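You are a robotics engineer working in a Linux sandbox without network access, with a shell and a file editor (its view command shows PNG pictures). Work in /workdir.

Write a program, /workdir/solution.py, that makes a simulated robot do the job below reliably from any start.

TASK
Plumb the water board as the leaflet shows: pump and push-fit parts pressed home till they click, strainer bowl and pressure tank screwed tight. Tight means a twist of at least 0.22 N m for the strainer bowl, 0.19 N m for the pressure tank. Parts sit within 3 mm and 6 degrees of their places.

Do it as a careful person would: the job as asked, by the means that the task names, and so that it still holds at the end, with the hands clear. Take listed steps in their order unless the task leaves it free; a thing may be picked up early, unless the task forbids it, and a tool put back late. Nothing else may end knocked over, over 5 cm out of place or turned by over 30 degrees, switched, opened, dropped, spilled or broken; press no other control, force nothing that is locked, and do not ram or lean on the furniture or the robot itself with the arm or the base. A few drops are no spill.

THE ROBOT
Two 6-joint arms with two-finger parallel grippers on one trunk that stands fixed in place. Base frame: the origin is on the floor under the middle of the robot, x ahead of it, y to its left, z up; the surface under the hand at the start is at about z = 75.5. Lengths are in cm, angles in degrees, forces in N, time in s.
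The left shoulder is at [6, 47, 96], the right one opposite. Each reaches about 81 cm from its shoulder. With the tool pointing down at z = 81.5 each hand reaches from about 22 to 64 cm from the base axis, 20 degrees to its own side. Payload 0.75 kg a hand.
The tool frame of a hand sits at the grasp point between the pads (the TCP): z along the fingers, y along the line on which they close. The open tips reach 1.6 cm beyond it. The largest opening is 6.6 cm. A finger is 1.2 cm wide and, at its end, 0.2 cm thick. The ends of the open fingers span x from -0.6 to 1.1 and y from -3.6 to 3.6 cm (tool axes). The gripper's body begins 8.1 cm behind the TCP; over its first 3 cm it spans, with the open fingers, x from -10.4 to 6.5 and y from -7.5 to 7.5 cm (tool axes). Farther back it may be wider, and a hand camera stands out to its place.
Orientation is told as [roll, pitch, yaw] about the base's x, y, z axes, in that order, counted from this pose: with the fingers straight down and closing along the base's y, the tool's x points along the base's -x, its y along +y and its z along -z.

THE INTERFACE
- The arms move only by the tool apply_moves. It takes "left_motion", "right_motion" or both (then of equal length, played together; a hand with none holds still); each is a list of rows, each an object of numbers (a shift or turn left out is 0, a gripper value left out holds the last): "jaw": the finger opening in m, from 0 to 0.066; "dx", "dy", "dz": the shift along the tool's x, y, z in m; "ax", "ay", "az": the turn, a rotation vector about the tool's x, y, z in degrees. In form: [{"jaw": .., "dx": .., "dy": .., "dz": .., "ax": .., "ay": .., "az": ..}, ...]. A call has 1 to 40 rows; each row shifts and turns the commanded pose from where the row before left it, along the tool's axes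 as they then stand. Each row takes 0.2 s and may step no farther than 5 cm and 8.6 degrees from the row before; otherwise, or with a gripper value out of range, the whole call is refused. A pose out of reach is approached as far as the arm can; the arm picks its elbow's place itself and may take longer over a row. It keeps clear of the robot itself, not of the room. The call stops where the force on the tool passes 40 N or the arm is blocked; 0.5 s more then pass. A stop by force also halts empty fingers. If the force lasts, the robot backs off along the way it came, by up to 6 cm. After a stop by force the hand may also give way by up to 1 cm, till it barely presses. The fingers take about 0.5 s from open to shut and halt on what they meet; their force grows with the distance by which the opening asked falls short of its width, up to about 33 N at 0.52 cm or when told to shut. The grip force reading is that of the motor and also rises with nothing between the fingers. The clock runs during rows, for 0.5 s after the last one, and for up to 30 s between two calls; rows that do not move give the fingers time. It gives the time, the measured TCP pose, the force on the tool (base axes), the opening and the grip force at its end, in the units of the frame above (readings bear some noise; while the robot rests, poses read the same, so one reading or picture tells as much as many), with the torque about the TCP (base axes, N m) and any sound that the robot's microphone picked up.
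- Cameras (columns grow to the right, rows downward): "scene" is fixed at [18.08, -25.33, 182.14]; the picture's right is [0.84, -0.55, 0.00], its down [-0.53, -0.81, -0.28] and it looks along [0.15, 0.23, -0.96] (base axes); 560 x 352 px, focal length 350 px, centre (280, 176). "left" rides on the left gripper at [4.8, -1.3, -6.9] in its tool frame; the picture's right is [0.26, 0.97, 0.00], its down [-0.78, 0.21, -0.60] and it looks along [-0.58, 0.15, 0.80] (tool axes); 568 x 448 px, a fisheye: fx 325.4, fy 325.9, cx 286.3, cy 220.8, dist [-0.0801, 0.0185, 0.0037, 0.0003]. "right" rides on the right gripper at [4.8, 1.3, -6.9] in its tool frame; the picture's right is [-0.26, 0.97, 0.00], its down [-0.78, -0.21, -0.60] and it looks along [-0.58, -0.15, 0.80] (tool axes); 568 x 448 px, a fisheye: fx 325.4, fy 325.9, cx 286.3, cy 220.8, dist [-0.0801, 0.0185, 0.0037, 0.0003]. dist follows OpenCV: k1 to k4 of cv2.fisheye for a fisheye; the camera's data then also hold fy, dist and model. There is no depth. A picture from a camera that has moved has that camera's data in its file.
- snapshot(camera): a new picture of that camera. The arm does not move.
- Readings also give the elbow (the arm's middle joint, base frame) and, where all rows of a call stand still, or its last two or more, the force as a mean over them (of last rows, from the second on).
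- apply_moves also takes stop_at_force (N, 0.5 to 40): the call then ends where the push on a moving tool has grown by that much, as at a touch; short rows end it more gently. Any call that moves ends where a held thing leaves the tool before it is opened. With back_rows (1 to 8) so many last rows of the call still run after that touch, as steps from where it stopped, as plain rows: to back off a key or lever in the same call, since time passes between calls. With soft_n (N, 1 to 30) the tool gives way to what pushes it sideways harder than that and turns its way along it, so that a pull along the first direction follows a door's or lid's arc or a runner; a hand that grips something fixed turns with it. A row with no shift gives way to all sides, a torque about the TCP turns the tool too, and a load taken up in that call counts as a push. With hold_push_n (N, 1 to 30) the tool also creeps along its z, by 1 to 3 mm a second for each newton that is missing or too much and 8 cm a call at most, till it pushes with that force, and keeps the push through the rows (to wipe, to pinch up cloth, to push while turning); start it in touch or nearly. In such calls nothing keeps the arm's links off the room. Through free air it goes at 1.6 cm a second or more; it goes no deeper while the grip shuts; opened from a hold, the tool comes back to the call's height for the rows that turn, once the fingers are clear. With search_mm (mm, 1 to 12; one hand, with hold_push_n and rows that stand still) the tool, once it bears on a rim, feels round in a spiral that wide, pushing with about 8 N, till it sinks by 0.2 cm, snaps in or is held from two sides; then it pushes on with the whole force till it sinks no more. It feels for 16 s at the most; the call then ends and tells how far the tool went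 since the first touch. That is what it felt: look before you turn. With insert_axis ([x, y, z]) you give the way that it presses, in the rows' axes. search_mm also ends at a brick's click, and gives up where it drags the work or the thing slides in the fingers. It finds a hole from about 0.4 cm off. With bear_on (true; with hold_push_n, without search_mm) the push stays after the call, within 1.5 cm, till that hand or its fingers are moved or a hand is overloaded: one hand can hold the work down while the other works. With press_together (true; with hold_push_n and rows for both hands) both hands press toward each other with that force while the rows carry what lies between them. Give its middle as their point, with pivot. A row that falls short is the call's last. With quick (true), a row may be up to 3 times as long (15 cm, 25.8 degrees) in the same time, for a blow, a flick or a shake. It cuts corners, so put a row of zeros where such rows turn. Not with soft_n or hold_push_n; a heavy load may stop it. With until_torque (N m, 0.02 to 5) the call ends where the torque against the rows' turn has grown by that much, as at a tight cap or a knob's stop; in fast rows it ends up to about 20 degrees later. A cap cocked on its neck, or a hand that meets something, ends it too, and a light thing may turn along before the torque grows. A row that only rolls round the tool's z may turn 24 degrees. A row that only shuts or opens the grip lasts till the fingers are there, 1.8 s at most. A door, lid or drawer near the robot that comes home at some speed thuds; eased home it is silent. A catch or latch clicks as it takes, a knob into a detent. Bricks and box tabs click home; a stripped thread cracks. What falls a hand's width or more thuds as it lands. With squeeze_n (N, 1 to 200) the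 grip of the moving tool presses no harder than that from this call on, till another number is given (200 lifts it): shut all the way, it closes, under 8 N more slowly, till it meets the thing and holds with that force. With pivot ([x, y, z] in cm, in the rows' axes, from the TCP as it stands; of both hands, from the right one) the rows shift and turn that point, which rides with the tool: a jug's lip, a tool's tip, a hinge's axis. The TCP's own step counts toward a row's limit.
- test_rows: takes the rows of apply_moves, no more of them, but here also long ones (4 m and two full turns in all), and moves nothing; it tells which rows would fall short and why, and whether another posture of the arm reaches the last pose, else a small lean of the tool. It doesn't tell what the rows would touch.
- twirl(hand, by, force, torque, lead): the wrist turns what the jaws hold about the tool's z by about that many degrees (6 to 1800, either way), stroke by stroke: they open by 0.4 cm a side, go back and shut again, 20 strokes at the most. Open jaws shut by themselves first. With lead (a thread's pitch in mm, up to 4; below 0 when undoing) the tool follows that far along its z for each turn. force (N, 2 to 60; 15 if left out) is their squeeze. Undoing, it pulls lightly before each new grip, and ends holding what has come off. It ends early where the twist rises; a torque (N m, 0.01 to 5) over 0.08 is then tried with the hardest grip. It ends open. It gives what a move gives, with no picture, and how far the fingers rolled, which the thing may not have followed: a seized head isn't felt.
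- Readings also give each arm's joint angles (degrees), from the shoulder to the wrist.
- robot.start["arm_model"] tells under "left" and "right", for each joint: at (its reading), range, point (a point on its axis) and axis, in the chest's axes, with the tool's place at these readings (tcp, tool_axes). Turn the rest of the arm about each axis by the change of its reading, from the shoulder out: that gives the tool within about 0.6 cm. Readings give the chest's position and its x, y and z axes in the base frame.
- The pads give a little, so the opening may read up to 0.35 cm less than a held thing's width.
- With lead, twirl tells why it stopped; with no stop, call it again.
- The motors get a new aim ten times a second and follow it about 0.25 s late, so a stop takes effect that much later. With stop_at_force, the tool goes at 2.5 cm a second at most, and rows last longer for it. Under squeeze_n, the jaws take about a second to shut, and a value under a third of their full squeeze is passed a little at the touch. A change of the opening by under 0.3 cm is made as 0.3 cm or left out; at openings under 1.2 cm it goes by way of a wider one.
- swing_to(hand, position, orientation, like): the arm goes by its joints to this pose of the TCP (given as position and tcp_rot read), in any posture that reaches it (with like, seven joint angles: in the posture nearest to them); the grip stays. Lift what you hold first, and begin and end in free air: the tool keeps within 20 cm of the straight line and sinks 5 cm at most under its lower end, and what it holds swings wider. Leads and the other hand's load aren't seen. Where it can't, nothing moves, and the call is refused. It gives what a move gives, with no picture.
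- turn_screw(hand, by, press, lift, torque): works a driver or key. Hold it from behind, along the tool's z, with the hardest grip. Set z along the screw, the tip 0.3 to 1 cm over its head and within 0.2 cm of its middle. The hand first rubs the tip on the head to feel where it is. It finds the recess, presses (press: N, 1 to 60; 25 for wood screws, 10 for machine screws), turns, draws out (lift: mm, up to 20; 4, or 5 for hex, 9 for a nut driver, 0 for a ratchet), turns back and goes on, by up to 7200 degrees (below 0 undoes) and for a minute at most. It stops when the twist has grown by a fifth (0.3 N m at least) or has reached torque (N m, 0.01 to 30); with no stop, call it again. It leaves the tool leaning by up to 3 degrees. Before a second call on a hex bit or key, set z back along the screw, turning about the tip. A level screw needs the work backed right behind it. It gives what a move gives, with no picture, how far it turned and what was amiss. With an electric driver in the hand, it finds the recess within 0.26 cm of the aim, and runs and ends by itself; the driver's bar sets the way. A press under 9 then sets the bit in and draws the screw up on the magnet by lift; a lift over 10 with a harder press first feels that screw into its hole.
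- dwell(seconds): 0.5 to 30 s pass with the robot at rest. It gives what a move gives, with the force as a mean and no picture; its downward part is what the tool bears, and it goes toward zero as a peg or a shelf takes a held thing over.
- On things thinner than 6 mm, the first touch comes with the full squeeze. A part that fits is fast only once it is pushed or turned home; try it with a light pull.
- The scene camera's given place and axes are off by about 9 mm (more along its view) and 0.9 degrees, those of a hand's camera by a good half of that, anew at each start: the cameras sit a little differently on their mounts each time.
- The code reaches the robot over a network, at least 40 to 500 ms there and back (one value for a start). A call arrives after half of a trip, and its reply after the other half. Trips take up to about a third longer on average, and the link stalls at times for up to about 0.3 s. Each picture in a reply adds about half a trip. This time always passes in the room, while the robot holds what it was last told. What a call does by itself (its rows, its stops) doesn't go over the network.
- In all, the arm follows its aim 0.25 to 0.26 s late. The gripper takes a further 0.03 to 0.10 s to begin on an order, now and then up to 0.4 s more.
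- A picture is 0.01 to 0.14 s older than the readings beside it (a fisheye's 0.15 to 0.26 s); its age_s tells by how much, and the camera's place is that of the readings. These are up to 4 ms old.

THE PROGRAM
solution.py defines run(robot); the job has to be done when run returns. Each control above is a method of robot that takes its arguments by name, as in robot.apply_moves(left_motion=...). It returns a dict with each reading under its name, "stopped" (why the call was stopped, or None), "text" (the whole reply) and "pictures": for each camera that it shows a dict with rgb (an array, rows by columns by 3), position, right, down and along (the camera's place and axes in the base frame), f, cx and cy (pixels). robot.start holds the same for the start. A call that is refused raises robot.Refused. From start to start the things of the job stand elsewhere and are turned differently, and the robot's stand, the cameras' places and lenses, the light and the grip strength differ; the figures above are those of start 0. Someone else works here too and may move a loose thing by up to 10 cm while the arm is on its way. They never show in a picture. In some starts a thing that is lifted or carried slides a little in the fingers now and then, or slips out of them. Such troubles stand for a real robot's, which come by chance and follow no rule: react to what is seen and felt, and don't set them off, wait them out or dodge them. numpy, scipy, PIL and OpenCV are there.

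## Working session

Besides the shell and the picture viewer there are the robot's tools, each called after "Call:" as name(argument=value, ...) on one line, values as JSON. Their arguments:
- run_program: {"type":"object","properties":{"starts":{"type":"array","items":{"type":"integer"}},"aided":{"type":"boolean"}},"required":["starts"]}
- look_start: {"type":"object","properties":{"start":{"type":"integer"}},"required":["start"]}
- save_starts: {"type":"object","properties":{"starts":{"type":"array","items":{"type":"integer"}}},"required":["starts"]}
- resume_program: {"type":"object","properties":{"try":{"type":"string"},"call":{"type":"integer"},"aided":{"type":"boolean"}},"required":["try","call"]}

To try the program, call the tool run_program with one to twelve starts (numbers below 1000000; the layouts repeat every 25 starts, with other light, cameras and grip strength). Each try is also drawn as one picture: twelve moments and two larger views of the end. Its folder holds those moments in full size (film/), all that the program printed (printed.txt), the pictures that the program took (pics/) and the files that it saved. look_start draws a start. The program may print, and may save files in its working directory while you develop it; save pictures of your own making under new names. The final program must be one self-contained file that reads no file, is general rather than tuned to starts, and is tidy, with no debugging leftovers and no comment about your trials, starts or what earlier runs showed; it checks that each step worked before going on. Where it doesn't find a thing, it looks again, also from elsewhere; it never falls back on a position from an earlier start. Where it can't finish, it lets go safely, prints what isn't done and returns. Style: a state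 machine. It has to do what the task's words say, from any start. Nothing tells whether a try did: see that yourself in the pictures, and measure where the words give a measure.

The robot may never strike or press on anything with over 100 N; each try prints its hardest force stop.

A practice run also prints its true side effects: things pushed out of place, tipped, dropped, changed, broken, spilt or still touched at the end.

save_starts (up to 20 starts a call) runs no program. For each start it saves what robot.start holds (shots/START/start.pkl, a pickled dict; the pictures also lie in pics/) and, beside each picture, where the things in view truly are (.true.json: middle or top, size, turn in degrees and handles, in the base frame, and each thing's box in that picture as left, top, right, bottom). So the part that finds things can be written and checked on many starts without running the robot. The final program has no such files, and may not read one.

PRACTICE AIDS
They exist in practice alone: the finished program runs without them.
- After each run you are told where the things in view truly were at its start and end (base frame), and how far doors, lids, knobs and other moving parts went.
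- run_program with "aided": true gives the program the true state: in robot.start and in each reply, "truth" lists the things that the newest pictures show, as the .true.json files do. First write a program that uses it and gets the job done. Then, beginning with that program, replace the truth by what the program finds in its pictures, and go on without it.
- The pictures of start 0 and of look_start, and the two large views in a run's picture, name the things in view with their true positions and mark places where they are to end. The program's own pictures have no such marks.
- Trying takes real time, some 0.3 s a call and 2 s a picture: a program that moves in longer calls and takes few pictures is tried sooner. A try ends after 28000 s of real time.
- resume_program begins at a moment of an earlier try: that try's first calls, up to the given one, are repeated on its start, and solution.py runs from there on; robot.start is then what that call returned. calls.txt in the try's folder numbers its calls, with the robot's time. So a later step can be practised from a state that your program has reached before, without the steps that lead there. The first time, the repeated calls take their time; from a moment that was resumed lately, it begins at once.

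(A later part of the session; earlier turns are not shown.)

Call:
run_program(starts=[610,611,612,613,614,615,616,617,618,619,620,624], aided=false)

```text
start 610: the program ran to its end; ended at 1337 s after 790 calls; force stops 2, the hardest at 40 N; side effects: none; picture: runs/054_start610/film.png
truly, at the start (base frame, cm): sealing ring middle [43.5, 41.2, 77.2], turned -92.0 degrees; strainer screen middle [76.9, 31.7, 76.0], turned 59.0 degrees; water pump middle [34.8, -31.5, 77.2], turned -77.0 degrees; strainer bowl middle [36.6, 44.9, 78.6], turned -92.0 degrees; long link pipe middle [37.7, -12.8, 76.6], turned 130.0 degrees; short link pipe middle [65.5, -32.2, 76.8], turned -38.0 degrees; pressure tank middle [64.0, -14.5, 77.2], turned -43.0 degrees; pressure gauge middle [65.8, 26.8, 76.4], turned -23.0 degrees; blanking stop middle [31.7, 27.8, 74.9], turned -18.0 degrees; riser pipe middle [51.3, 35.3, 77.5], turned -92.0 degrees; riser pipe middle [51.6, 45.7, 77.5], turned -92.0 degrees; riser pipe middle [51.5, 40.5, 77.5], turned -92.0 degrees; blue-handled stop valve middle [58.8, 40.3, 79.0], turned -92.0 degrees; red-handled stop valve middle [58.7, 35.1, 79.0], turned -92.0 degrees; green-handled stop valve middle [59.0, 45.5, 79.0], turned -92.0 degrees; parts board middle [48.0, 40.6, 75.9], turned -92.0 degrees
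truly, at the end (base frame, cm): sealing ring middle [41.0, 21.0, 78.0], turned -112.0 degrees; strainer screen middle [41.0, 21.0, 80.2], turned 134.0 degrees; water pump middle [43.5, 1.7, 78.7], turned -90.0 degrees; strainer bowl middle [41.0, 21.0, 80.6], turned -179.0 degrees; long link pipe middle [39.0, 10.5, 80.5], turned -90.0 degrees; short link pipe middle [51.7, 6.0, 80.5], turned -90.0 degrees; pressure tank middle [55.5, -6.5, 85.3], turned -73.0 degrees; pressure gauge middle [55.5, 0.8, 80.3], turned -61.0 degrees; blanking stop middle [55.5, -12.8, 79.6], turned -66.0 degrees; riser pipe middle [55.5, 22.0, 81.0], turned -104.0 degrees; riser pipe middle [55.5, 16.8, 81.0], turned -128.0 degrees; riser pipe middle [55.5, 11.6, 81.0], turned 175.0 degrees; blue-handled stop valve middle [54.8, 22.0, 85.2], turned -88.0 degrees; red-handled stop valve middle [54.8, 16.8, 85.2], turned -87.0 degrees; green-handled stop valve middle [54.8, 11.6, 85.2], turned -90.0 degrees; parts board middle [48.0, 40.6, 75.9], turned -92.0 degrees
Setback at the short link: the right arm stopped in row 8 (right hand): the force on the tool passed its limit at 40 N (the readings are from after the stop); the commanded pose is now the measured one
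Setback at the stop: the fingers met something at the stop
The water board is plumbed.

start 611: the program ran to its end; ended at 1560 s after 832 calls; force stops 0; side effects: none; picture: runs/054_start611/film.png
truly, at the start (base frame, cm): sealing ring middle [48.0, 33.0, 77.2], turned -90.0 degrees; strainer screen middle [36.2, 21.0, 76.0], turned -144.0 degrees; water pump middle [40.4, -31.1, 77.2], turned 93.0 degrees; strainer bowl middle [41.0, 36.5, 78.6], turned -90.0 degrees; long link pipe middle [66.9, -17.1, 76.6], turned -115.0 degrees; short link pipe middle [72.8, -32.8, 75.0], turned -2.0 degrees; pressure tank middle [63.5, -36.5, 81.9], turned -90.0 degrees; pressure gauge middle [36.6, 13.5, 76.4], turned 156.0 degrees; blanking stop middle [70.6, 46.9, 74.9], turned 140.0 degrees; riser pipe middle [56.0, 27.3, 77.5], turned -90.0 degrees; riser pipe middle [56.0, 37.7, 77.5], turned -90.0 degrees; riser pipe middle [56.0, 32.5, 77.5], turned -90.0 degrees; blue-handled stop valve middle [63.3, 32.5, 79.0], turned -90.0 degrees; red-handled stop valve middle [63.3, 27.3, 79.0], turned -90.0 degrees; green-handled stop valve middle [63.3, 37.7, 79.0], turned -90.0 degrees; parts board middle [52.5, 32.5, 75.9], turned -90.0 degrees
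truly, at the end (base frame, cm): sealing ring middle [46.0, 16.0, 78.0], turned -136.0 degrees; strainer screen middle [45.9, 16.1, 80.2], turned -90.0 degrees; water pump middle [48.5, -3.3, 78.7], turned -90.0 degrees; strainer bowl middle [46.0, 16.0, 80.6], turned -157.0 degrees; long link pipe middle [44.0, 5.5, 80.5], turned 90.0 degrees; short link pipe middle [56.7, 1.0, 80.5], turned 90.0 degrees; pressure tank middle [60.5, -11.5, 85.3], turned 21.0 degrees; pressure gauge middle [60.5, -4.2, 80.3], turned 125.0 degrees; blanking stop middle [60.5, -17.8, 79.6], turned 115.0 degrees; riser pipe middle [60.5, 17.0, 81.0], turned -97.0 degrees; riser pipe middle [60.5, 11.8, 81.0], turned -50.0 degrees; riser pipe middle [60.5, 6.6, 81.0], turned -37.0 degrees; blue-handled stop valve middle [59.8, 17.0, 85.2], turned -89.0 degrees; red-handled stop valve middle [59.8, 11.8, 85.2], turned -89.0 degrees; green-handled stop valve middle [59.8, 6.6, 85.2], turned -90.0 degrees; parts board middle [52.4, 32.5, 75.9], turned -90.0 degrees
Setback at the long link: the right arm stopped in row 1 (right hand): the held thing left the tool; the commanded pose is now the measured one
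The water board is plumbed.

start 612: the program ran to its end; ended at 2393 s after 1343 calls; force stops 0; side effects: none; picture: runs/054_start612/film.png
truly, at the start (base frame, cm): sealing ring middle [42.8, 34.2, 77.2], turned -86.0 degrees; strainer screen middle [54.2, 50.9, 76.0], turned -127.0 degrees; water pump middle [31.1, -33.1, 77.2], turned -88.0 degrees; strainer bowl middle [35.5, 37.2, 78.6], turned -86.0 degrees; long link pipe middle [43.5, -32.5, 77.0], turned -90.0 degrees; short link pipe middle [60.0, -12.1, 75.0], turned 167.0 degrees; pressure tank middle [56.0, -27.7, 79.0], turned -153.0 degrees; pressure gauge middle [29.8, 8.4, 76.4], turned 127.0 degrees; blanking stop middle [56.9, 20.6, 74.9], turned 111.0 degrees; riser pipe middle [51.1, 29.1, 77.5], turned -86.0 degrees; riser pipe middle [50.4, 39.4, 77.5], turned -86.0 degrees; riser pipe middle [50.8, 34.3, 77.5], turned -86.0 degrees; blue-handled stop valve middle [58.1, 34.8, 79.0], turned -86.0 degrees; red-handled stop valve middle [58.5, 29.6, 79.0], turned -86.0 degrees; green-handled stop valve middle [57.8, 39.9, 79.0], turned -86.0 degrees; parts board middle [47.3, 34.0, 75.9], turned -86.0 degrees
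truly, at the end (base frame, cm): sealing ring middle [36.1, 16.0, 78.0], turned -152.0 degrees; strainer screen middle [36.0, 16.0, 80.2], turned -178.0 degrees; water pump middle [38.5, -3.3, 78.7], turned -90.0 degrees; strainer bowl middle [36.0, 16.0, 80.6], turned -172.0 degrees; long link pipe middle [34.0, 5.5, 80.5], turned 90.0 degrees; short link pipe middle [46.8, 1.0, 80.5], turned -90.0 degrees; pressure tank middle [50.5, -11.5, 85.3], turned -100.0 degrees; pressure gauge middle [50.5, -4.2, 80.3], turned 32.0 degrees; blanking stop middle [50.5, -17.8, 79.6], turned 66.0 degrees; riser pipe middle [50.5, 17.0, 81.0], turned -96.0 degrees; riser pipe middle [50.5, 11.8, 81.0], turned -116.0 degrees; riser pipe middle [50.5, 6.6, 81.0], turned -44.0 degrees; blue-handled stop valve middle [49.8, 17.0, 85.2], turned -88.0 degrees; red-handled stop valve middle [49.8, 11.8, 85.2], turned -89.0 degrees; green-handled stop valve middle [49.8, 6.6, 85.2], turned -89.0 degrees; parts board middle [47.3, 34.0, 75.9], turned -86.0 degrees
Setback at the short link: the right arm stopped in row 17 (right hand): the held thing left the tool; the commanded pose is now the measured one
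Setback at the short link: the short link is not in its place
Setback at the long link: the long link does not go in
Setback at the long link: the long link does not go in
Setback at the long link: the long link does not go in
Setback at the gauge: the gauge is not in its place
The water board is plumbed.

start 613: the program ran to its end; ended at 1448 s after 846 calls; force stops 4, the hardest at 40 N; side effects: none; picture: runs/054_start613/film.png
truly, at the start (base frame, cm): sealing ring middle [43.0, 38.0, 77.2], turned -90.0 degrees; strainer screen middle [31.1, 16.7, 76.0], turned -34.0 degrees; water pump middle [33.8, -27.4, 77.2], turned 125.0 degrees; strainer bowl middle [36.0, 41.5, 78.6], turned -90.0 degrees; long link pipe middle [52.0, -33.5, 77.0], turned -77.0 degrees; short link pipe middle [62.7, -11.2, 76.6], turned 19.0 degrees; pressure tank middle [71.6, -32.7, 76.8], turned 7.0 degrees; pressure gauge middle [42.2, 52.3, 76.4], turned 134.0 degrees; blanking stop middle [71.1, 37.3, 74.9], turned 67.0 degrees; riser pipe middle [51.0, 32.3, 77.5], turned -90.0 degrees; riser pipe middle [51.0, 42.7, 77.5], turned -90.0 degrees; riser pipe middle [51.0, 37.5, 77.5], turned -90.0 degrees; blue-handled stop valve middle [58.3, 37.5, 79.0], turned -90.0 degrees; red-handled stop valve middle [58.3, 32.3, 79.0], turned -90.0 degrees; green-handled stop valve middle [58.3, 42.7, 79.0], turned -90.0 degrees; parts board middle [47.5, 37.5, 75.9], turned -90.0 degrees
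truly, at the end (base frame, cm): sealing ring middle [41.0, 21.0, 78.0], turned -112.0 degrees; strainer screen middle [41.0, 21.1, 80.2], turned -30.0 degrees; water pump middle [43.5, 1.7, 78.7], turned -90.0 degrees; strainer bowl middle [41.0, 21.0, 80.6], turned -168.0 degrees; long link pipe middle [39.0, 10.5, 80.5], turned -90.0 degrees; short link pipe middle [51.7, 6.0, 80.5], turned 90.0 degrees; pressure tank middle [55.5, -6.5, 85.3], turned -37.0 degrees; pressure gauge middle [55.5, 0.8, 80.3], turned -118.0 degrees; blanking stop middle [55.5, -12.8, 79.6], turned 0.0 degrees; riser pipe middle [55.5, 22.0, 81.0], turned -101.0 degrees; riser pipe middle [55.5, 16.8, 81.0], turned -112.0 degrees; riser pipe middle [55.5, 11.6, 81.0], turned -118.0 degrees; blue-handled stop valve middle [54.8, 22.0, 85.2], turned -90.0 degrees; red-handled stop valve middle [54.8, 16.8, 85.2], turned -88.0 degrees; green-handled stop valve middle [54.8, 11.6, 85.2], turned -90.0 degrees; parts board middle [47.5, 37.6, 75.9], turned -90.0 degrees
Setback at the tank: the right arm stopped in row 24 (right hand): the held thing left the tool; the commanded pose is now the measured one
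Setback at the tank: the right arm stopped in row 5 (right hand): the held thing left the tool; the commanded pose is now the measured one
Setback at the tank: the right arm stopped in row 3 (right hand): the force on the tool passed its limit at 40 N (the readings are from after the stop); the commanded pose is now the measured one
Setback at the tank: the right arm stopped in row 3 (right hand): the force on the tool passed its limit at 40 N (the readings are from after the stop); the commanded pose is now the measured one
Setback at the tank: the right arm stopped in row 3 (right hand): the force on the tool passed its limit at 40 N (the readings are from after the stop); the commanded pose is now the measured one
Setback at the stop: the left arm stopped in row 1 (left hand): the force on the tool passed its limit at 40 N (the readings are from after the stop); the commanded pose is now the measured one
The water board is plumbed.

start 614: the program ran to its end; ended at 764 s after 344 calls; force stops 0; side effects: none; picture: runs/054_start614/film.png
truly, at the start (base frame, cm): sealing ring middle [41.9, 36.3, 77.2], turned -88.0 degrees; strainer screen middle [31.5, 17.8, 76.0], turned -6.0 degrees; water pump middle [35.2, -34.1, 77.2], turned 146.0 degrees; strainer bowl middle [34.7, 39.5, 78.6], turned -88.0 degrees; long link pipe middle [52.9, -30.8, 77.0], turned -83.0 degrees; short link pipe middle [68.1, 10.4, 75.0], turned 171.0 degrees; pressure tank middle [72.4, -32.9, 76.8], turned -7.0 degrees; pressure gauge middle [31.6, 26.0, 76.4], turned -55.0 degrees; blanking stop middle [71.5, 31.5, 74.9], turned -119.0 degrees; riser pipe middle [50.1, 30.9, 77.5], turned -88.0 degrees; riser pipe middle [49.7, 41.2, 77.5], turned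 -88.0 degrees; riser pipe middle [49.9, 36.1, 77.5], turned -88.0 degrees; blue-handled stop valve middle [57.2, 36.3, 79.0], turned -88.0 degrees; red-handled stop valve middle [57.4, 31.1, 79.0], turned -88.0 degrees; green-handled stop valve middle [57.0, 41.5, 79.0], turned -88.0 degrees; parts board middle [46.4, 35.9, 75.9], turned -88.0 degrees
truly, at the end (base frame, cm): sealing ring middle [41.0, 21.0, 78.0], turned -140.0 degrees; strainer screen middle [41.0, 21.0, 80.2], turned 8.0 degrees; water pump middle [43.5, 1.7, 78.7], turned -90.0 degrees; strainer bowl middle [41.0, 21.0, 80.6], turned -161.0 degrees; long link pipe middle [52.9, -30.8, 77.0], turned -83.0 degrees; short link pipe middle [66.2, 0.9, 75.0], turned 172.0 degrees; pressure tank middle [72.4, -32.9, 76.8], turned -7.0 degrees; pressure gauge middle [31.6, 26.0, 76.4], turned -55.0 degrees; blanking stop middle [71.5, 31.5, 74.9], turned -119.0 degrees; riser pipe middle [50.1, 30.9, 77.5], turned -88.0 degrees; riser pipe middle [49.7, 41.2, 77.5], turned -88.0 degrees; riser pipe middle [49.9, 36.1, 77.5], turned -88.0 degrees; blue-handled stop valve middle [57.2, 36.3, 79.0], turned -88.0 degrees; red-handled stop valve middle [57.4, 31.1, 79.0], turned -88.0 degrees; green-handled stop valve middle [57.0, 41.5, 79.0], turned -88.0 degrees; parts board middle [46.4, 35.9, 75.9], turned -88.0 degrees
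Setback at the short link: the short link is not in its place
Setback at the short link: no grip on the short link is in reach
Setback at the short link: no grip on the short link is in reach
Setback at the short link: no grip on the short link is in reach
Setback at the short link: no grip on the short link is in reach
Setback at the short link: no grip on the short link is in reach
Setback at the short link: no grip on the short link is in reach
Setback at the short link: no grip on the short link is in reach
Setback at the short link: no grip on the short link is in reach
Setback at the short link: no grip on the short link is in reach
Setback at the short link: no grip on the short link is in reach
Setback at the short link: no grip on the short link is in reach
Setback at the short link: no grip on the short link is in reach
Not done: short link, long link, tank, stop, gauge, green riser, red riser, blue riser, green valve, red valve, blue valve (no grip on the short link is in reach).

start 615: the program ran to its end; ended at 1612 s after 918 calls; force stops 0; side effects: none; picture: runs/054_start615/film.png
truly, at the start (base frame, cm): sealing ring middle [43.6, 33.2, 77.2], turned -88.0 degrees; strainer screen middle [30.3, -13.9, 76.0], turned -129.0 degrees; water pump middle [35.6, -36.1, 77.2], turned -83.0 degrees; strainer bowl middle [36.5, 36.5, 78.6], turned -88.0 degrees; long link pipe middle [50.4, -39.1, 77.0], turned -72.0 degrees; short link pipe middle [66.6, -18.8, 75.0], turned -115.0 degrees; pressure tank middle [71.1, -38.6, 76.8], turned -7.0 degrees; pressure gauge middle [65.7, 15.4, 76.4], turned -69.0 degrees; blanking stop middle [76.0, 42.0, 74.9], turned 165.0 degrees; riser pipe middle [51.8, 27.7, 77.5],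 turned -88.0 degrees; riser pipe middle [51.5, 38.1, 77.5], turned -88.0 degrees; riser pipe middle [51.6, 32.9, 77.5], turned -88.0 degrees; blue-handled stop valve middle [59.0, 33.1, 79.0], turned -88.0 degrees; red-handled stop valve middle [59.1, 27.9, 79.0], turned -88.0 degrees; green-handled stop valve middle [58.8, 38.3, 79.0], turned -88.0 degrees; parts board middle [48.1, 32.8, 75.9], turned -88.0 degrees
truly, at the end (base frame, cm): sealing ring middle [41.0, 16.0, 78.0], turned -137.0 degrees; strainer screen middle [41.0, 16.0, 80.2], turned -26.0 degrees; water pump middle [43.5, -3.3, 78.8], turned -90.0 degrees; strainer bowl middle [41.0, 16.0, 80.6], turned -166.0 degrees; long link pipe middle [39.0, 5.5, 80.5], turned 90.0 degrees; short link pipe middle [51.8, 1.0, 80.5], turned -90.0 degrees; pressure tank middle [55.5, -11.5, 85.3], turned -145.0 degrees; pressure gauge middle [55.5, -4.2, 80.3], turned -81.0 degrees; blanking stop middle [55.5, -17.8, 79.6], turned 120.0 degrees; riser pipe middle [55.5, 17.0, 81.0], turned -100.0 degrees; riser pipe middle [55.5, 11.8, 81.0], turned -178.0 degrees; riser pipe middle [55.5, 6.6, 81.0], turned -32.0 degrees; blue-handled stop valve middle [54.8, 17.0, 85.2], turned -89.0 degrees; red-handled stop valve middle [54.8, 11.8, 85.2], turned -89.0 degrees; green-handled stop valve middle [54.8, 6.6, 85.2], turned -89.0 degrees; parts board middle [48.2, 32.8, 75.9], turned -88.0 degrees
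Setback at the short link: the right arm stopped in row 14 (right hand): the held thing left the tool; the commanded pose is now the measured one
Setback at the long link: the long link does not go in
The water board is plumbed.

start 616: the program ran to its end; ended at 1426 s after 737 calls; force stops 0; side effects: none; picture: runs/054_start616/film.png
truly, at the start (base frame, cm): sealing ring middle [49.1, 37.8, 77.2], turned -93.0 degrees; strainer screen middle [32.8, 37.6, 76.0], turned 178.0 degrees; water pump middle [38.7, -31.5, 77.2], turned -83.0 degrees; strainer bowl middle [42.3, 41.6, 78.6], turned -93.0 degrees; long link pipe middle [67.7, -12.4, 75.0], turned 93.0 degrees; short link pipe middle [59.7, -31.6, 77.0], turned -84.0 degrees; pressure tank middle [71.7, -40.1, 76.8], turned -29.0 degrees; pressure gauge middle [31.9, 12.1, 76.4], turned -28.0 degrees; blanking stop middle [37.1, 24.0, 74.9], turned 11.0 degrees; riser pipe middle [56.8, 31.6, 77.5], turned -93.0 degrees; riser pipe middle [57.3, 42.0, 77.5], turned -93.0 degrees; riser pipe middle [57.1, 36.8, 77.5], turned -93.0 degrees; blue-handled stop valve middle [64.4, 36.5, 79.0], turned -93.0 degrees; red-handled stop valve middle [64.1, 31.3, 79.0], turned -93.0 degrees; green-handled stop valve middle [64.7, 41.7, 79.0], turned -93.0 degrees; parts board middle [53.6, 37.0, 75.9], turned -93.0 degrees
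truly, at the end (base frame, cm): sealing ring middle [40.9, 15.9, 78.0], turned -151.0 degrees; strainer screen middle [41.0, 16.0, 80.2], turned 160.0 degrees; water pump middle [43.5, -3.3, 78.7], turned -90.0 degrees; strainer bowl middle [41.0, 16.0, 80.6], turned -179.0 degrees; long link pipe middle [39.0, 5.5, 80.5], turned 90.0 degrees; short link pipe middle [51.7, 1.0, 80.5], turned -90.0 degrees; pressure tank middle [55.5, -11.5, 85.3], turned -37.0 degrees; pressure gauge middle [55.5, -4.2, 80.3], turned -104.0 degrees; blanking stop middle [55.5, -17.8, 79.6], turned 37.0 degrees; riser pipe middle [55.5, 17.0, 81.0], turned -111.0 degrees; riser pipe middle [55.5, 11.8, 81.0], turned -122.0 degrees; riser pipe middle [55.5, 6.6, 81.0], turned -52.0 degrees; blue-handled stop valve middle [54.8, 17.0, 85.2], turned -88.0 degrees; red-handled stop valve middle [54.8, 11.8, 85.2], turned -88.0 degrees; green-handled stop valve middle [54.8, 6.6, 85.2], turned -89.0 degrees; parts board middle [53.6, 37.0, 75.9], turned -93.0 degrees
The water board is plumbed.

start 617: the program ran to its end; ended at 1588 s after 882 calls; force stops 0; side effects: none; picture: runs/054_start617/film.png
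truly, at the start (base frame, cm): sealing ring middle [45.2, 32.5, 77.2], turned -92.0 degrees; strainer screen middle [69.0, 12.7, 76.0], turned 162.0 degrees; water pump middle [40.7, -36.7, 77.2], turned -94.0 degrees; strainer bowl middle [38.3, 36.2, 78.6], turned -92.0 degrees; long link pipe middle [40.1, -21.6, 75.0], turned -31.0 degrees; short link pipe middle [70.8, -16.0, 75.0], turned 9.0 degrees; pressure tank middle [77.6, -34.3, 76.8], turned 15.0 degrees; pressure gauge middle [51.1, 45.3, 76.4], turned 164.0 degrees; blanking stop middle [36.8, 14.1, 74.9], turned -69.0 degrees; riser pipe middle [53.0, 26.5, 77.5], turned -92.0 degrees; riser pipe middle [53.3, 36.9, 77.5], turned -92.0 degrees; riser pipe middle [53.2, 31.7, 77.5], turned -92.0 degrees; blue-handled stop valve middle [60.5, 31.5, 79.0], turned -92.0 degrees; red-handled stop valve middle [60.4, 26.3, 79.0], turned -92.0 degrees; green-handled stop valve middle [60.7, 36.7, 79.0], turned -92.0 degrees; parts board middle [49.7, 31.8, 75.9], turned -92.0 degrees
truly, at the end (base frame, cm): sealing ring middle [46.0, 16.0, 78.0], turned -142.0 degrees; strainer screen middle [46.0, 16.0, 80.2], turned -126.0 degrees; water pump middle [48.5, -3.3, 78.7], turned -90.0 degrees; strainer bowl middle [46.0, 16.0, 80.6], turned -162.0 degrees; long link pipe middle [44.0, 5.5, 80.5], turned 90.0 degrees; short link pipe middle [56.8, 1.0, 80.5], turned 90.0 degrees; pressure tank middle [60.5, -11.5, 85.3], turned 119.0 degrees; pressure gauge middle [60.5, -4.2, 80.3], turned -156.0 degrees; blanking stop middle [60.5, -17.8, 79.6], turned -74.0 degrees; riser pipe middle [60.5, 17.0, 81.0], turned -88.0 degrees; riser pipe middle [60.5, 11.8, 81.0], turned -46.0 degrees; riser pipe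 middle [60.5, 6.6, 81.0], turned -36.0 degrees; blue-handled stop valve middle [59.8, 17.0, 85.2], turned -89.0 degrees; red-handled stop valve middle [59.8, 11.8, 85.2], turned -89.0 degrees; green-handled stop valve middle [59.8, 6.6, 85.2], turned -89.0 degrees; parts board middle [49.7, 31.8, 75.9], turned -92.0 degrees
Setback at the screen: the screen is not in its place
Setback at the short link: the right arm stopped in row 20 (right hand): the held thing left the tool; the commanded pose is now the measured one
Setback at the short link: the short link is not in its place
The water board is plumbed.

start 618: the program ran to its end; ended at 1399 s after 605 calls; force stops 0; side effects: none; picture: runs/054_start618/film.png
truly, at the start (base frame, cm): sealing ring middle [42.4, 18.4, 77.2], turned -88.0 degrees; strainer screen middle [59.6, 30.5, 76.0], turned 145.0 degrees; water pump middle [35.5, -44.5, 77.2], turned -83.0 degrees; strainer bowl middle [35.3, 21.7, 78.6], turned -88.0 degrees; long link pipe middle [47.7, -47.7, 77.0], turned -94.0 degrees; short link pipe middle [69.0, -42.9, 75.0], turned 32.0 degrees; pressure tank middle [72.6, -25.9, 76.8], turned 175.0 degrees; pressure gauge middle [41.9, 33.3, 76.4], turned -71.0 degrees; blanking stop middle [70.8, 17.1, 74.9], turned 68.0 degrees; riser pipe middle [50.6, 13.0, 77.5], turned -88.0 degrees; riser pipe middle [50.2, 23.4, 77.5], turned -88.0 degrees; riser pipe middle [50.4, 18.2, 77.5], turned -88.0 degrees; blue-handled stop valve middle [57.8, 18.5, 79.0], turned -88.0 degrees; red-handled stop valve middle [58.0, 13.3, 79.0], turned -88.0 degrees; green-handled stop valve middle [57.6, 23.7, 79.0], turned -88.0 degrees; parts board middle [46.9, 18.1,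 75.9], turned -88.0 degrees
truly, at the end (base frame, cm): sealing ring middle [41.0, 0.9, 78.0], turned 85.0 degrees; strainer screen middle [41.0, 1.0, 80.2], turned 111.0 degrees; water pump middle [43.5, -18.3, 78.7], turned -90.0 degrees; strainer bowl middle [41.0, 1.0, 80.6], turned -145.0 degrees; long link pipe middle [39.0, -9.5, 80.5], turned -90.0 degrees; short link pipe middle [51.8, -14.0, 80.5], turned -90.0 degrees; pressure tank middle [55.5, -26.5, 85.3], turned 61.0 degrees; pressure gauge middle [41.9, 33.3, 76.4], turned -71.0 degrees; blanking stop middle [79.2, 20.6, 74.9], turned 116.0 degrees; riser pipe middle [50.6, 13.0, 77.5], turned -88.0 degrees; riser pipe middle [50.2, 23.4, 77.5], turned -88.0 degrees; riser pipe middle [50.4, 18.2, 77.5], turned -88.0 degrees; blue-handled stop valve middle [57.8, 18.5, 79.0], turned -88.0 degrees; red-handled stop valve middle [58.0, 13.3, 79.0], turned -88.0 degrees; green-handled stop valve middle [57.6, 23.7, 79.0], turned -88.0 degrees; parts board middle [53.7, -48.1, 75.1], turned -94.0 degrees
Setback at the stop: the stop is not in its place
Setback at the stop: no grip on the stop is in reach
Setback at the stop: no grip on the stop is in reach
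Setback at the stop: no grip on the stop is in reach
Setback at the stop: no grip on the stop is in reach
Setback at the stop: no grip on the stop is in reach
Setback at the stop: no grip on the stop is in reach
Setback at the stop: no grip on the stop is in reach
Setback at the stop: no grip on the stop is in reach
Setback at the stop: no grip on the stop is in reach
Setback at the stop: no grip on the stop is in reach
Setback at the stop: no grip on the stop is in reach
Setback at the stop: no grip on the stop is in reach
Not done: stop, gauge, green riser, red riser, blue riser, green valve, red valve, blue valve (no grip on the stop is in reach).

start 619: the program ran to its end; ended at 1858 s after 891 calls; force stops 2, the hardest at 40 N; side effects: none; picture: runs/054_start619/film.png
truly, at the start (base frame, cm): sealing ring middle [44.4, 37.1, 77.2], turned -91.0 degrees; strainer screen middle [57.9, 54.6, 76.0], turned 132.0 degrees; water pump middle [42.4, -31.8, 77.2], turned 95.0 degrees; strainer bowl middle [37.5, 40.7, 78.6], turned -91.0 degrees; long link pipe middle [54.4, -30.2, 77.0], turned -88.0 degrees; short link pipe middle [58.2, -15.8, 76.6], turned 117.0 degrees; pressure tank middle [74.7, -31.9, 77.1], turned -60.0 degrees; pressure gauge middle [29.3, 12.9, 76.4], turned -43.0 degrees; blanking stop middle [29.2, 29.4, 74.9], turned -43.0 degrees; riser pipe middle [52.2, 31.2, 77.5], turned -91.0 degrees; riser pipe middle [52.5, 41.6, 77.5], turned -91.0 degrees; riser pipe middle [52.4, 36.4, 77.5], turned -91.0 degrees; blue-handled stop valve middle [59.7, 36.2, 79.0], turned -91.0 degrees; red-handled stop valve middle [59.6, 31.0, 79.0], turned -91.0 degrees; green-handled stop valve middle [59.8, 41.4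, 79.0], turned -91.0 degrees; parts board middle [48.9, 36.5, 75.9], turned -91.0 degrees
truly, at the end (base frame, cm): sealing ring middle [40.9, 21.0, 78.0], turned -139.0 degrees; strainer screen middle [41.0, 21.0, 80.2], turned 87.0 degrees; water pump middle [43.5, 1.7, 78.7], turned -90.0 degrees; strainer bowl middle [41.0, 21.0, 80.6], turned -171.0 degrees; long link pipe middle [39.0, 10.5, 80.5], turned -90.0 degrees; short link pipe middle [51.7, 6.0, 80.5], turned 90.0 degrees; pressure tank middle [55.5, -6.5, 85.3], turned -72.0 degrees; pressure gauge middle [55.5, 0.8, 80.3], turned 171.0 degrees; blanking stop middle [55.5, -12.8, 79.6], turned 36.0 degrees; riser pipe middle [55.5, 22.0, 81.0], turned -100.0 degrees; riser pipe middle [55.5, 16.8, 81.0], turned -121.0 degrees; riser pipe middle [55.5, 11.6, 81.0], turned -116.0 degrees; blue-handled stop valve middle [54.8, 22.0, 85.2], turned -91.0 degrees; red-handled stop valve middle [54.8, 16.8, 85.2], turned -90.0 degrees; green-handled stop valve middle [54.8, 11.6, 85.2], turned -90.0 degrees; parts board middle [48.9, 36.5, 75.9], turned -91.0 degrees
Setback at the short link: the right arm stopped in row 2 (right hand): the force on the tool passed its limit at 40 N (the readings are from after the stop); the commanded pose is now the measured one
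Setback at the long link: the right arm stopped in row 12 (right hand): the force on the tool passed its limit at 40 N (the readings are from after the stop); the commanded pose is now the measured one
Setback at the long link: a straight move is out of reach
The water board is plumbed.

start 620: the program ran to its end; ended at 1277 s after 754 calls; force stops 0; side effects: none; picture: runs/054_start620/film.png
truly, at the start (base frame, cm): sealing ring middle [43.0, 38.0, 77.2], turned -90.0 degrees; strainer screen middle [40.8, 53.7, 76.0], turned -140.0 degrees; water pump middle [37.0, -27.9, 77.2], turned -68.0 degrees; strainer bowl middle [36.0, 41.5, 78.6], turned -90.0 degrees; long link pipe middle [51.9, -32.8, 77.0], turned -78.0 degrees; short link pipe middle [66.1, -11.4, 75.0], turned 152.0 degrees; pressure tank middle [72.0, -35.2, 76.8], turned 1.0 degrees; pressure gauge middle [60.6, 50.4, 76.4], turned 171.0 degrees; blanking stop middle [31.4, 15.5, 74.9], turned -16.0 degrees; riser pipe middle [51.0, 32.3, 77.5], turned -90.0 degrees; riser pipe middle [51.0, 42.7, 77.5], turned -90.0 degrees; riser pipe middle [51.0, 37.5, 77.5], turned -90.0 degrees; blue-handled stop valve middle [58.3, 37.5, 79.0], turned -90.0 degrees; red-handled stop valve middle [58.3, 32.3, 79.0], turned -90.0 degrees; green-handled stop valve middle [58.3, 42.7, 79.0], turned -90.0 degrees; parts board middle [47.5, 37.5, 75.9], turned -90.0 degrees
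truly, at the end (base frame, cm): sealing ring middle [41.0, 21.0, 78.0], turned -143.0 degrees; strainer screen middle [41.0, 21.0, 80.2], turned 170.0 degrees; water pump middle [43.5, 1.7, 78.7], turned -90.0 degrees; strainer bowl middle [41.0, 21.0, 80.6], turned -162.0 degrees; long link pipe middle [39.0, 10.5, 80.5], turned -90.0 degrees; short link pipe middle [51.8, 6.0, 80.5], turned -90.0 degrees; pressure tank middle [55.5, -6.5, 85.3], turned -37.0 degrees; pressure gauge middle [55.5, 0.8, 80.3], turned 169.0 degrees; blanking stop middle [55.5, -12.8, 79.6], turned 36.0 degrees; riser pipe middle [55.5, 22.0, 81.0], turned -100.0 degrees; riser pipe middle [55.5, 16.8, 81.0], turned -113.0 degrees; riser pipe middle [55.5, 11.6, 81.0], turned -48.0 degrees; blue-handled stop valve middle [54.8, 22.0, 85.2], turned -89.0 degrees; red-handled stop valve middle [54.8, 16.8, 85.2], turned -88.0 degrees; green-handled stop valve middle [54.8, 11.6, 85.2], turned -89.0 degrees; parts board middle [47.5, 37.5, 75.9], turned -90.0 degrees
The water board is plumbed.

start 624: the program ran to its end; ended at 1316 s after 799 calls; force stops 0; side effects: none; picture: runs/054_start624/film.png
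truly, at the start (base frame, cm): sealing ring middle [43.8, 16.6, 77.2], turned -88.0 degrees; strainer screen middle [54.1, 32.7, 76.0], turned -68.0 degrees; water pump middle [34.9, -51.4, 77.2], turned -77.0 degrees; strainer bowl middle [36.7, 19.8, 78.6], turned -88.0 degrees; long link pipe middle [29.2, -26.4, 75.0], turned -81.0 degrees; short link pipe middle [68.4, -43.3, 76.6], turned 14.0 degrees; pressure tank middle [67.7, -23.4, 76.8], turned 36.0 degrees; pressure gauge middle [62.9, -7.4, 76.1], turned 27.0 degrees; blanking stop middle [40.5, 33.2, 74.9], turned -69.0 degrees; riser pipe middle [52.0, 11.2, 77.5], turned -88.0 degrees; riser pipe middle [51.6, 21.6, 77.5], turned -88.0 degrees; riser pipe middle [51.8, 16.4, 77.5], turned -88.0 degrees; blue-handled stop valve middle [59.1, 16.7, 79.0], turned -88.0 degrees; red-handled stop valve middle [59.3, 11.5, 79.0], turned -88.0 degrees; green-handled stop valve middle [58.9, 21.9, 79.0], turned -88.0 degrees; parts board middle [48.3, 16.3, 75.9], turned -88.0 degrees
truly, at the end (base frame, cm): sealing ring middle [41.0, 0.9, 78.0], turned -115.0 degrees; strainer screen middle [41.0, 1.0, 80.2], turned -99.0 degrees; water pump middle [43.5, -18.3, 78.7], turned -90.0 degrees; strainer bowl middle [41.0, 1.0, 80.6], turned -123.0 degrees; long link pipe middle [39.0, -9.5, 80.5], turned -90.0 degrees; short link pipe middle [51.7, -14.0, 80.5], turned 90.0 degrees; pressure tank middle [55.5, -26.5, 85.3], turned 134.0 degrees; pressure gauge middle [55.5, -19.2, 80.3], turned -97.0 degrees; blanking stop middle [55.5, -32.8, 79.6], turned 58.0 degrees; riser pipe middle [55.5, 2.0, 81.0], turned -53.0 degrees; riser pipe middle [55.5, -3.2, 81.0], turned -37.0 degrees; riser pipe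 middle [55.5, -8.4, 81.0], turned -54.0 degrees; blue-handled stop valve middle [54.8, 2.0, 85.2], turned -91.0 degrees; red-handled stop valve middle [54.8, -3.2, 85.2], turned -93.0 degrees; green-handled stop valve middle [54.9, -8.5, 85.2], turned -83.0 degrees; parts board middle [54.5, -47.5, 75.1], turned -90.0 degrees
The water board is plumbed.
```

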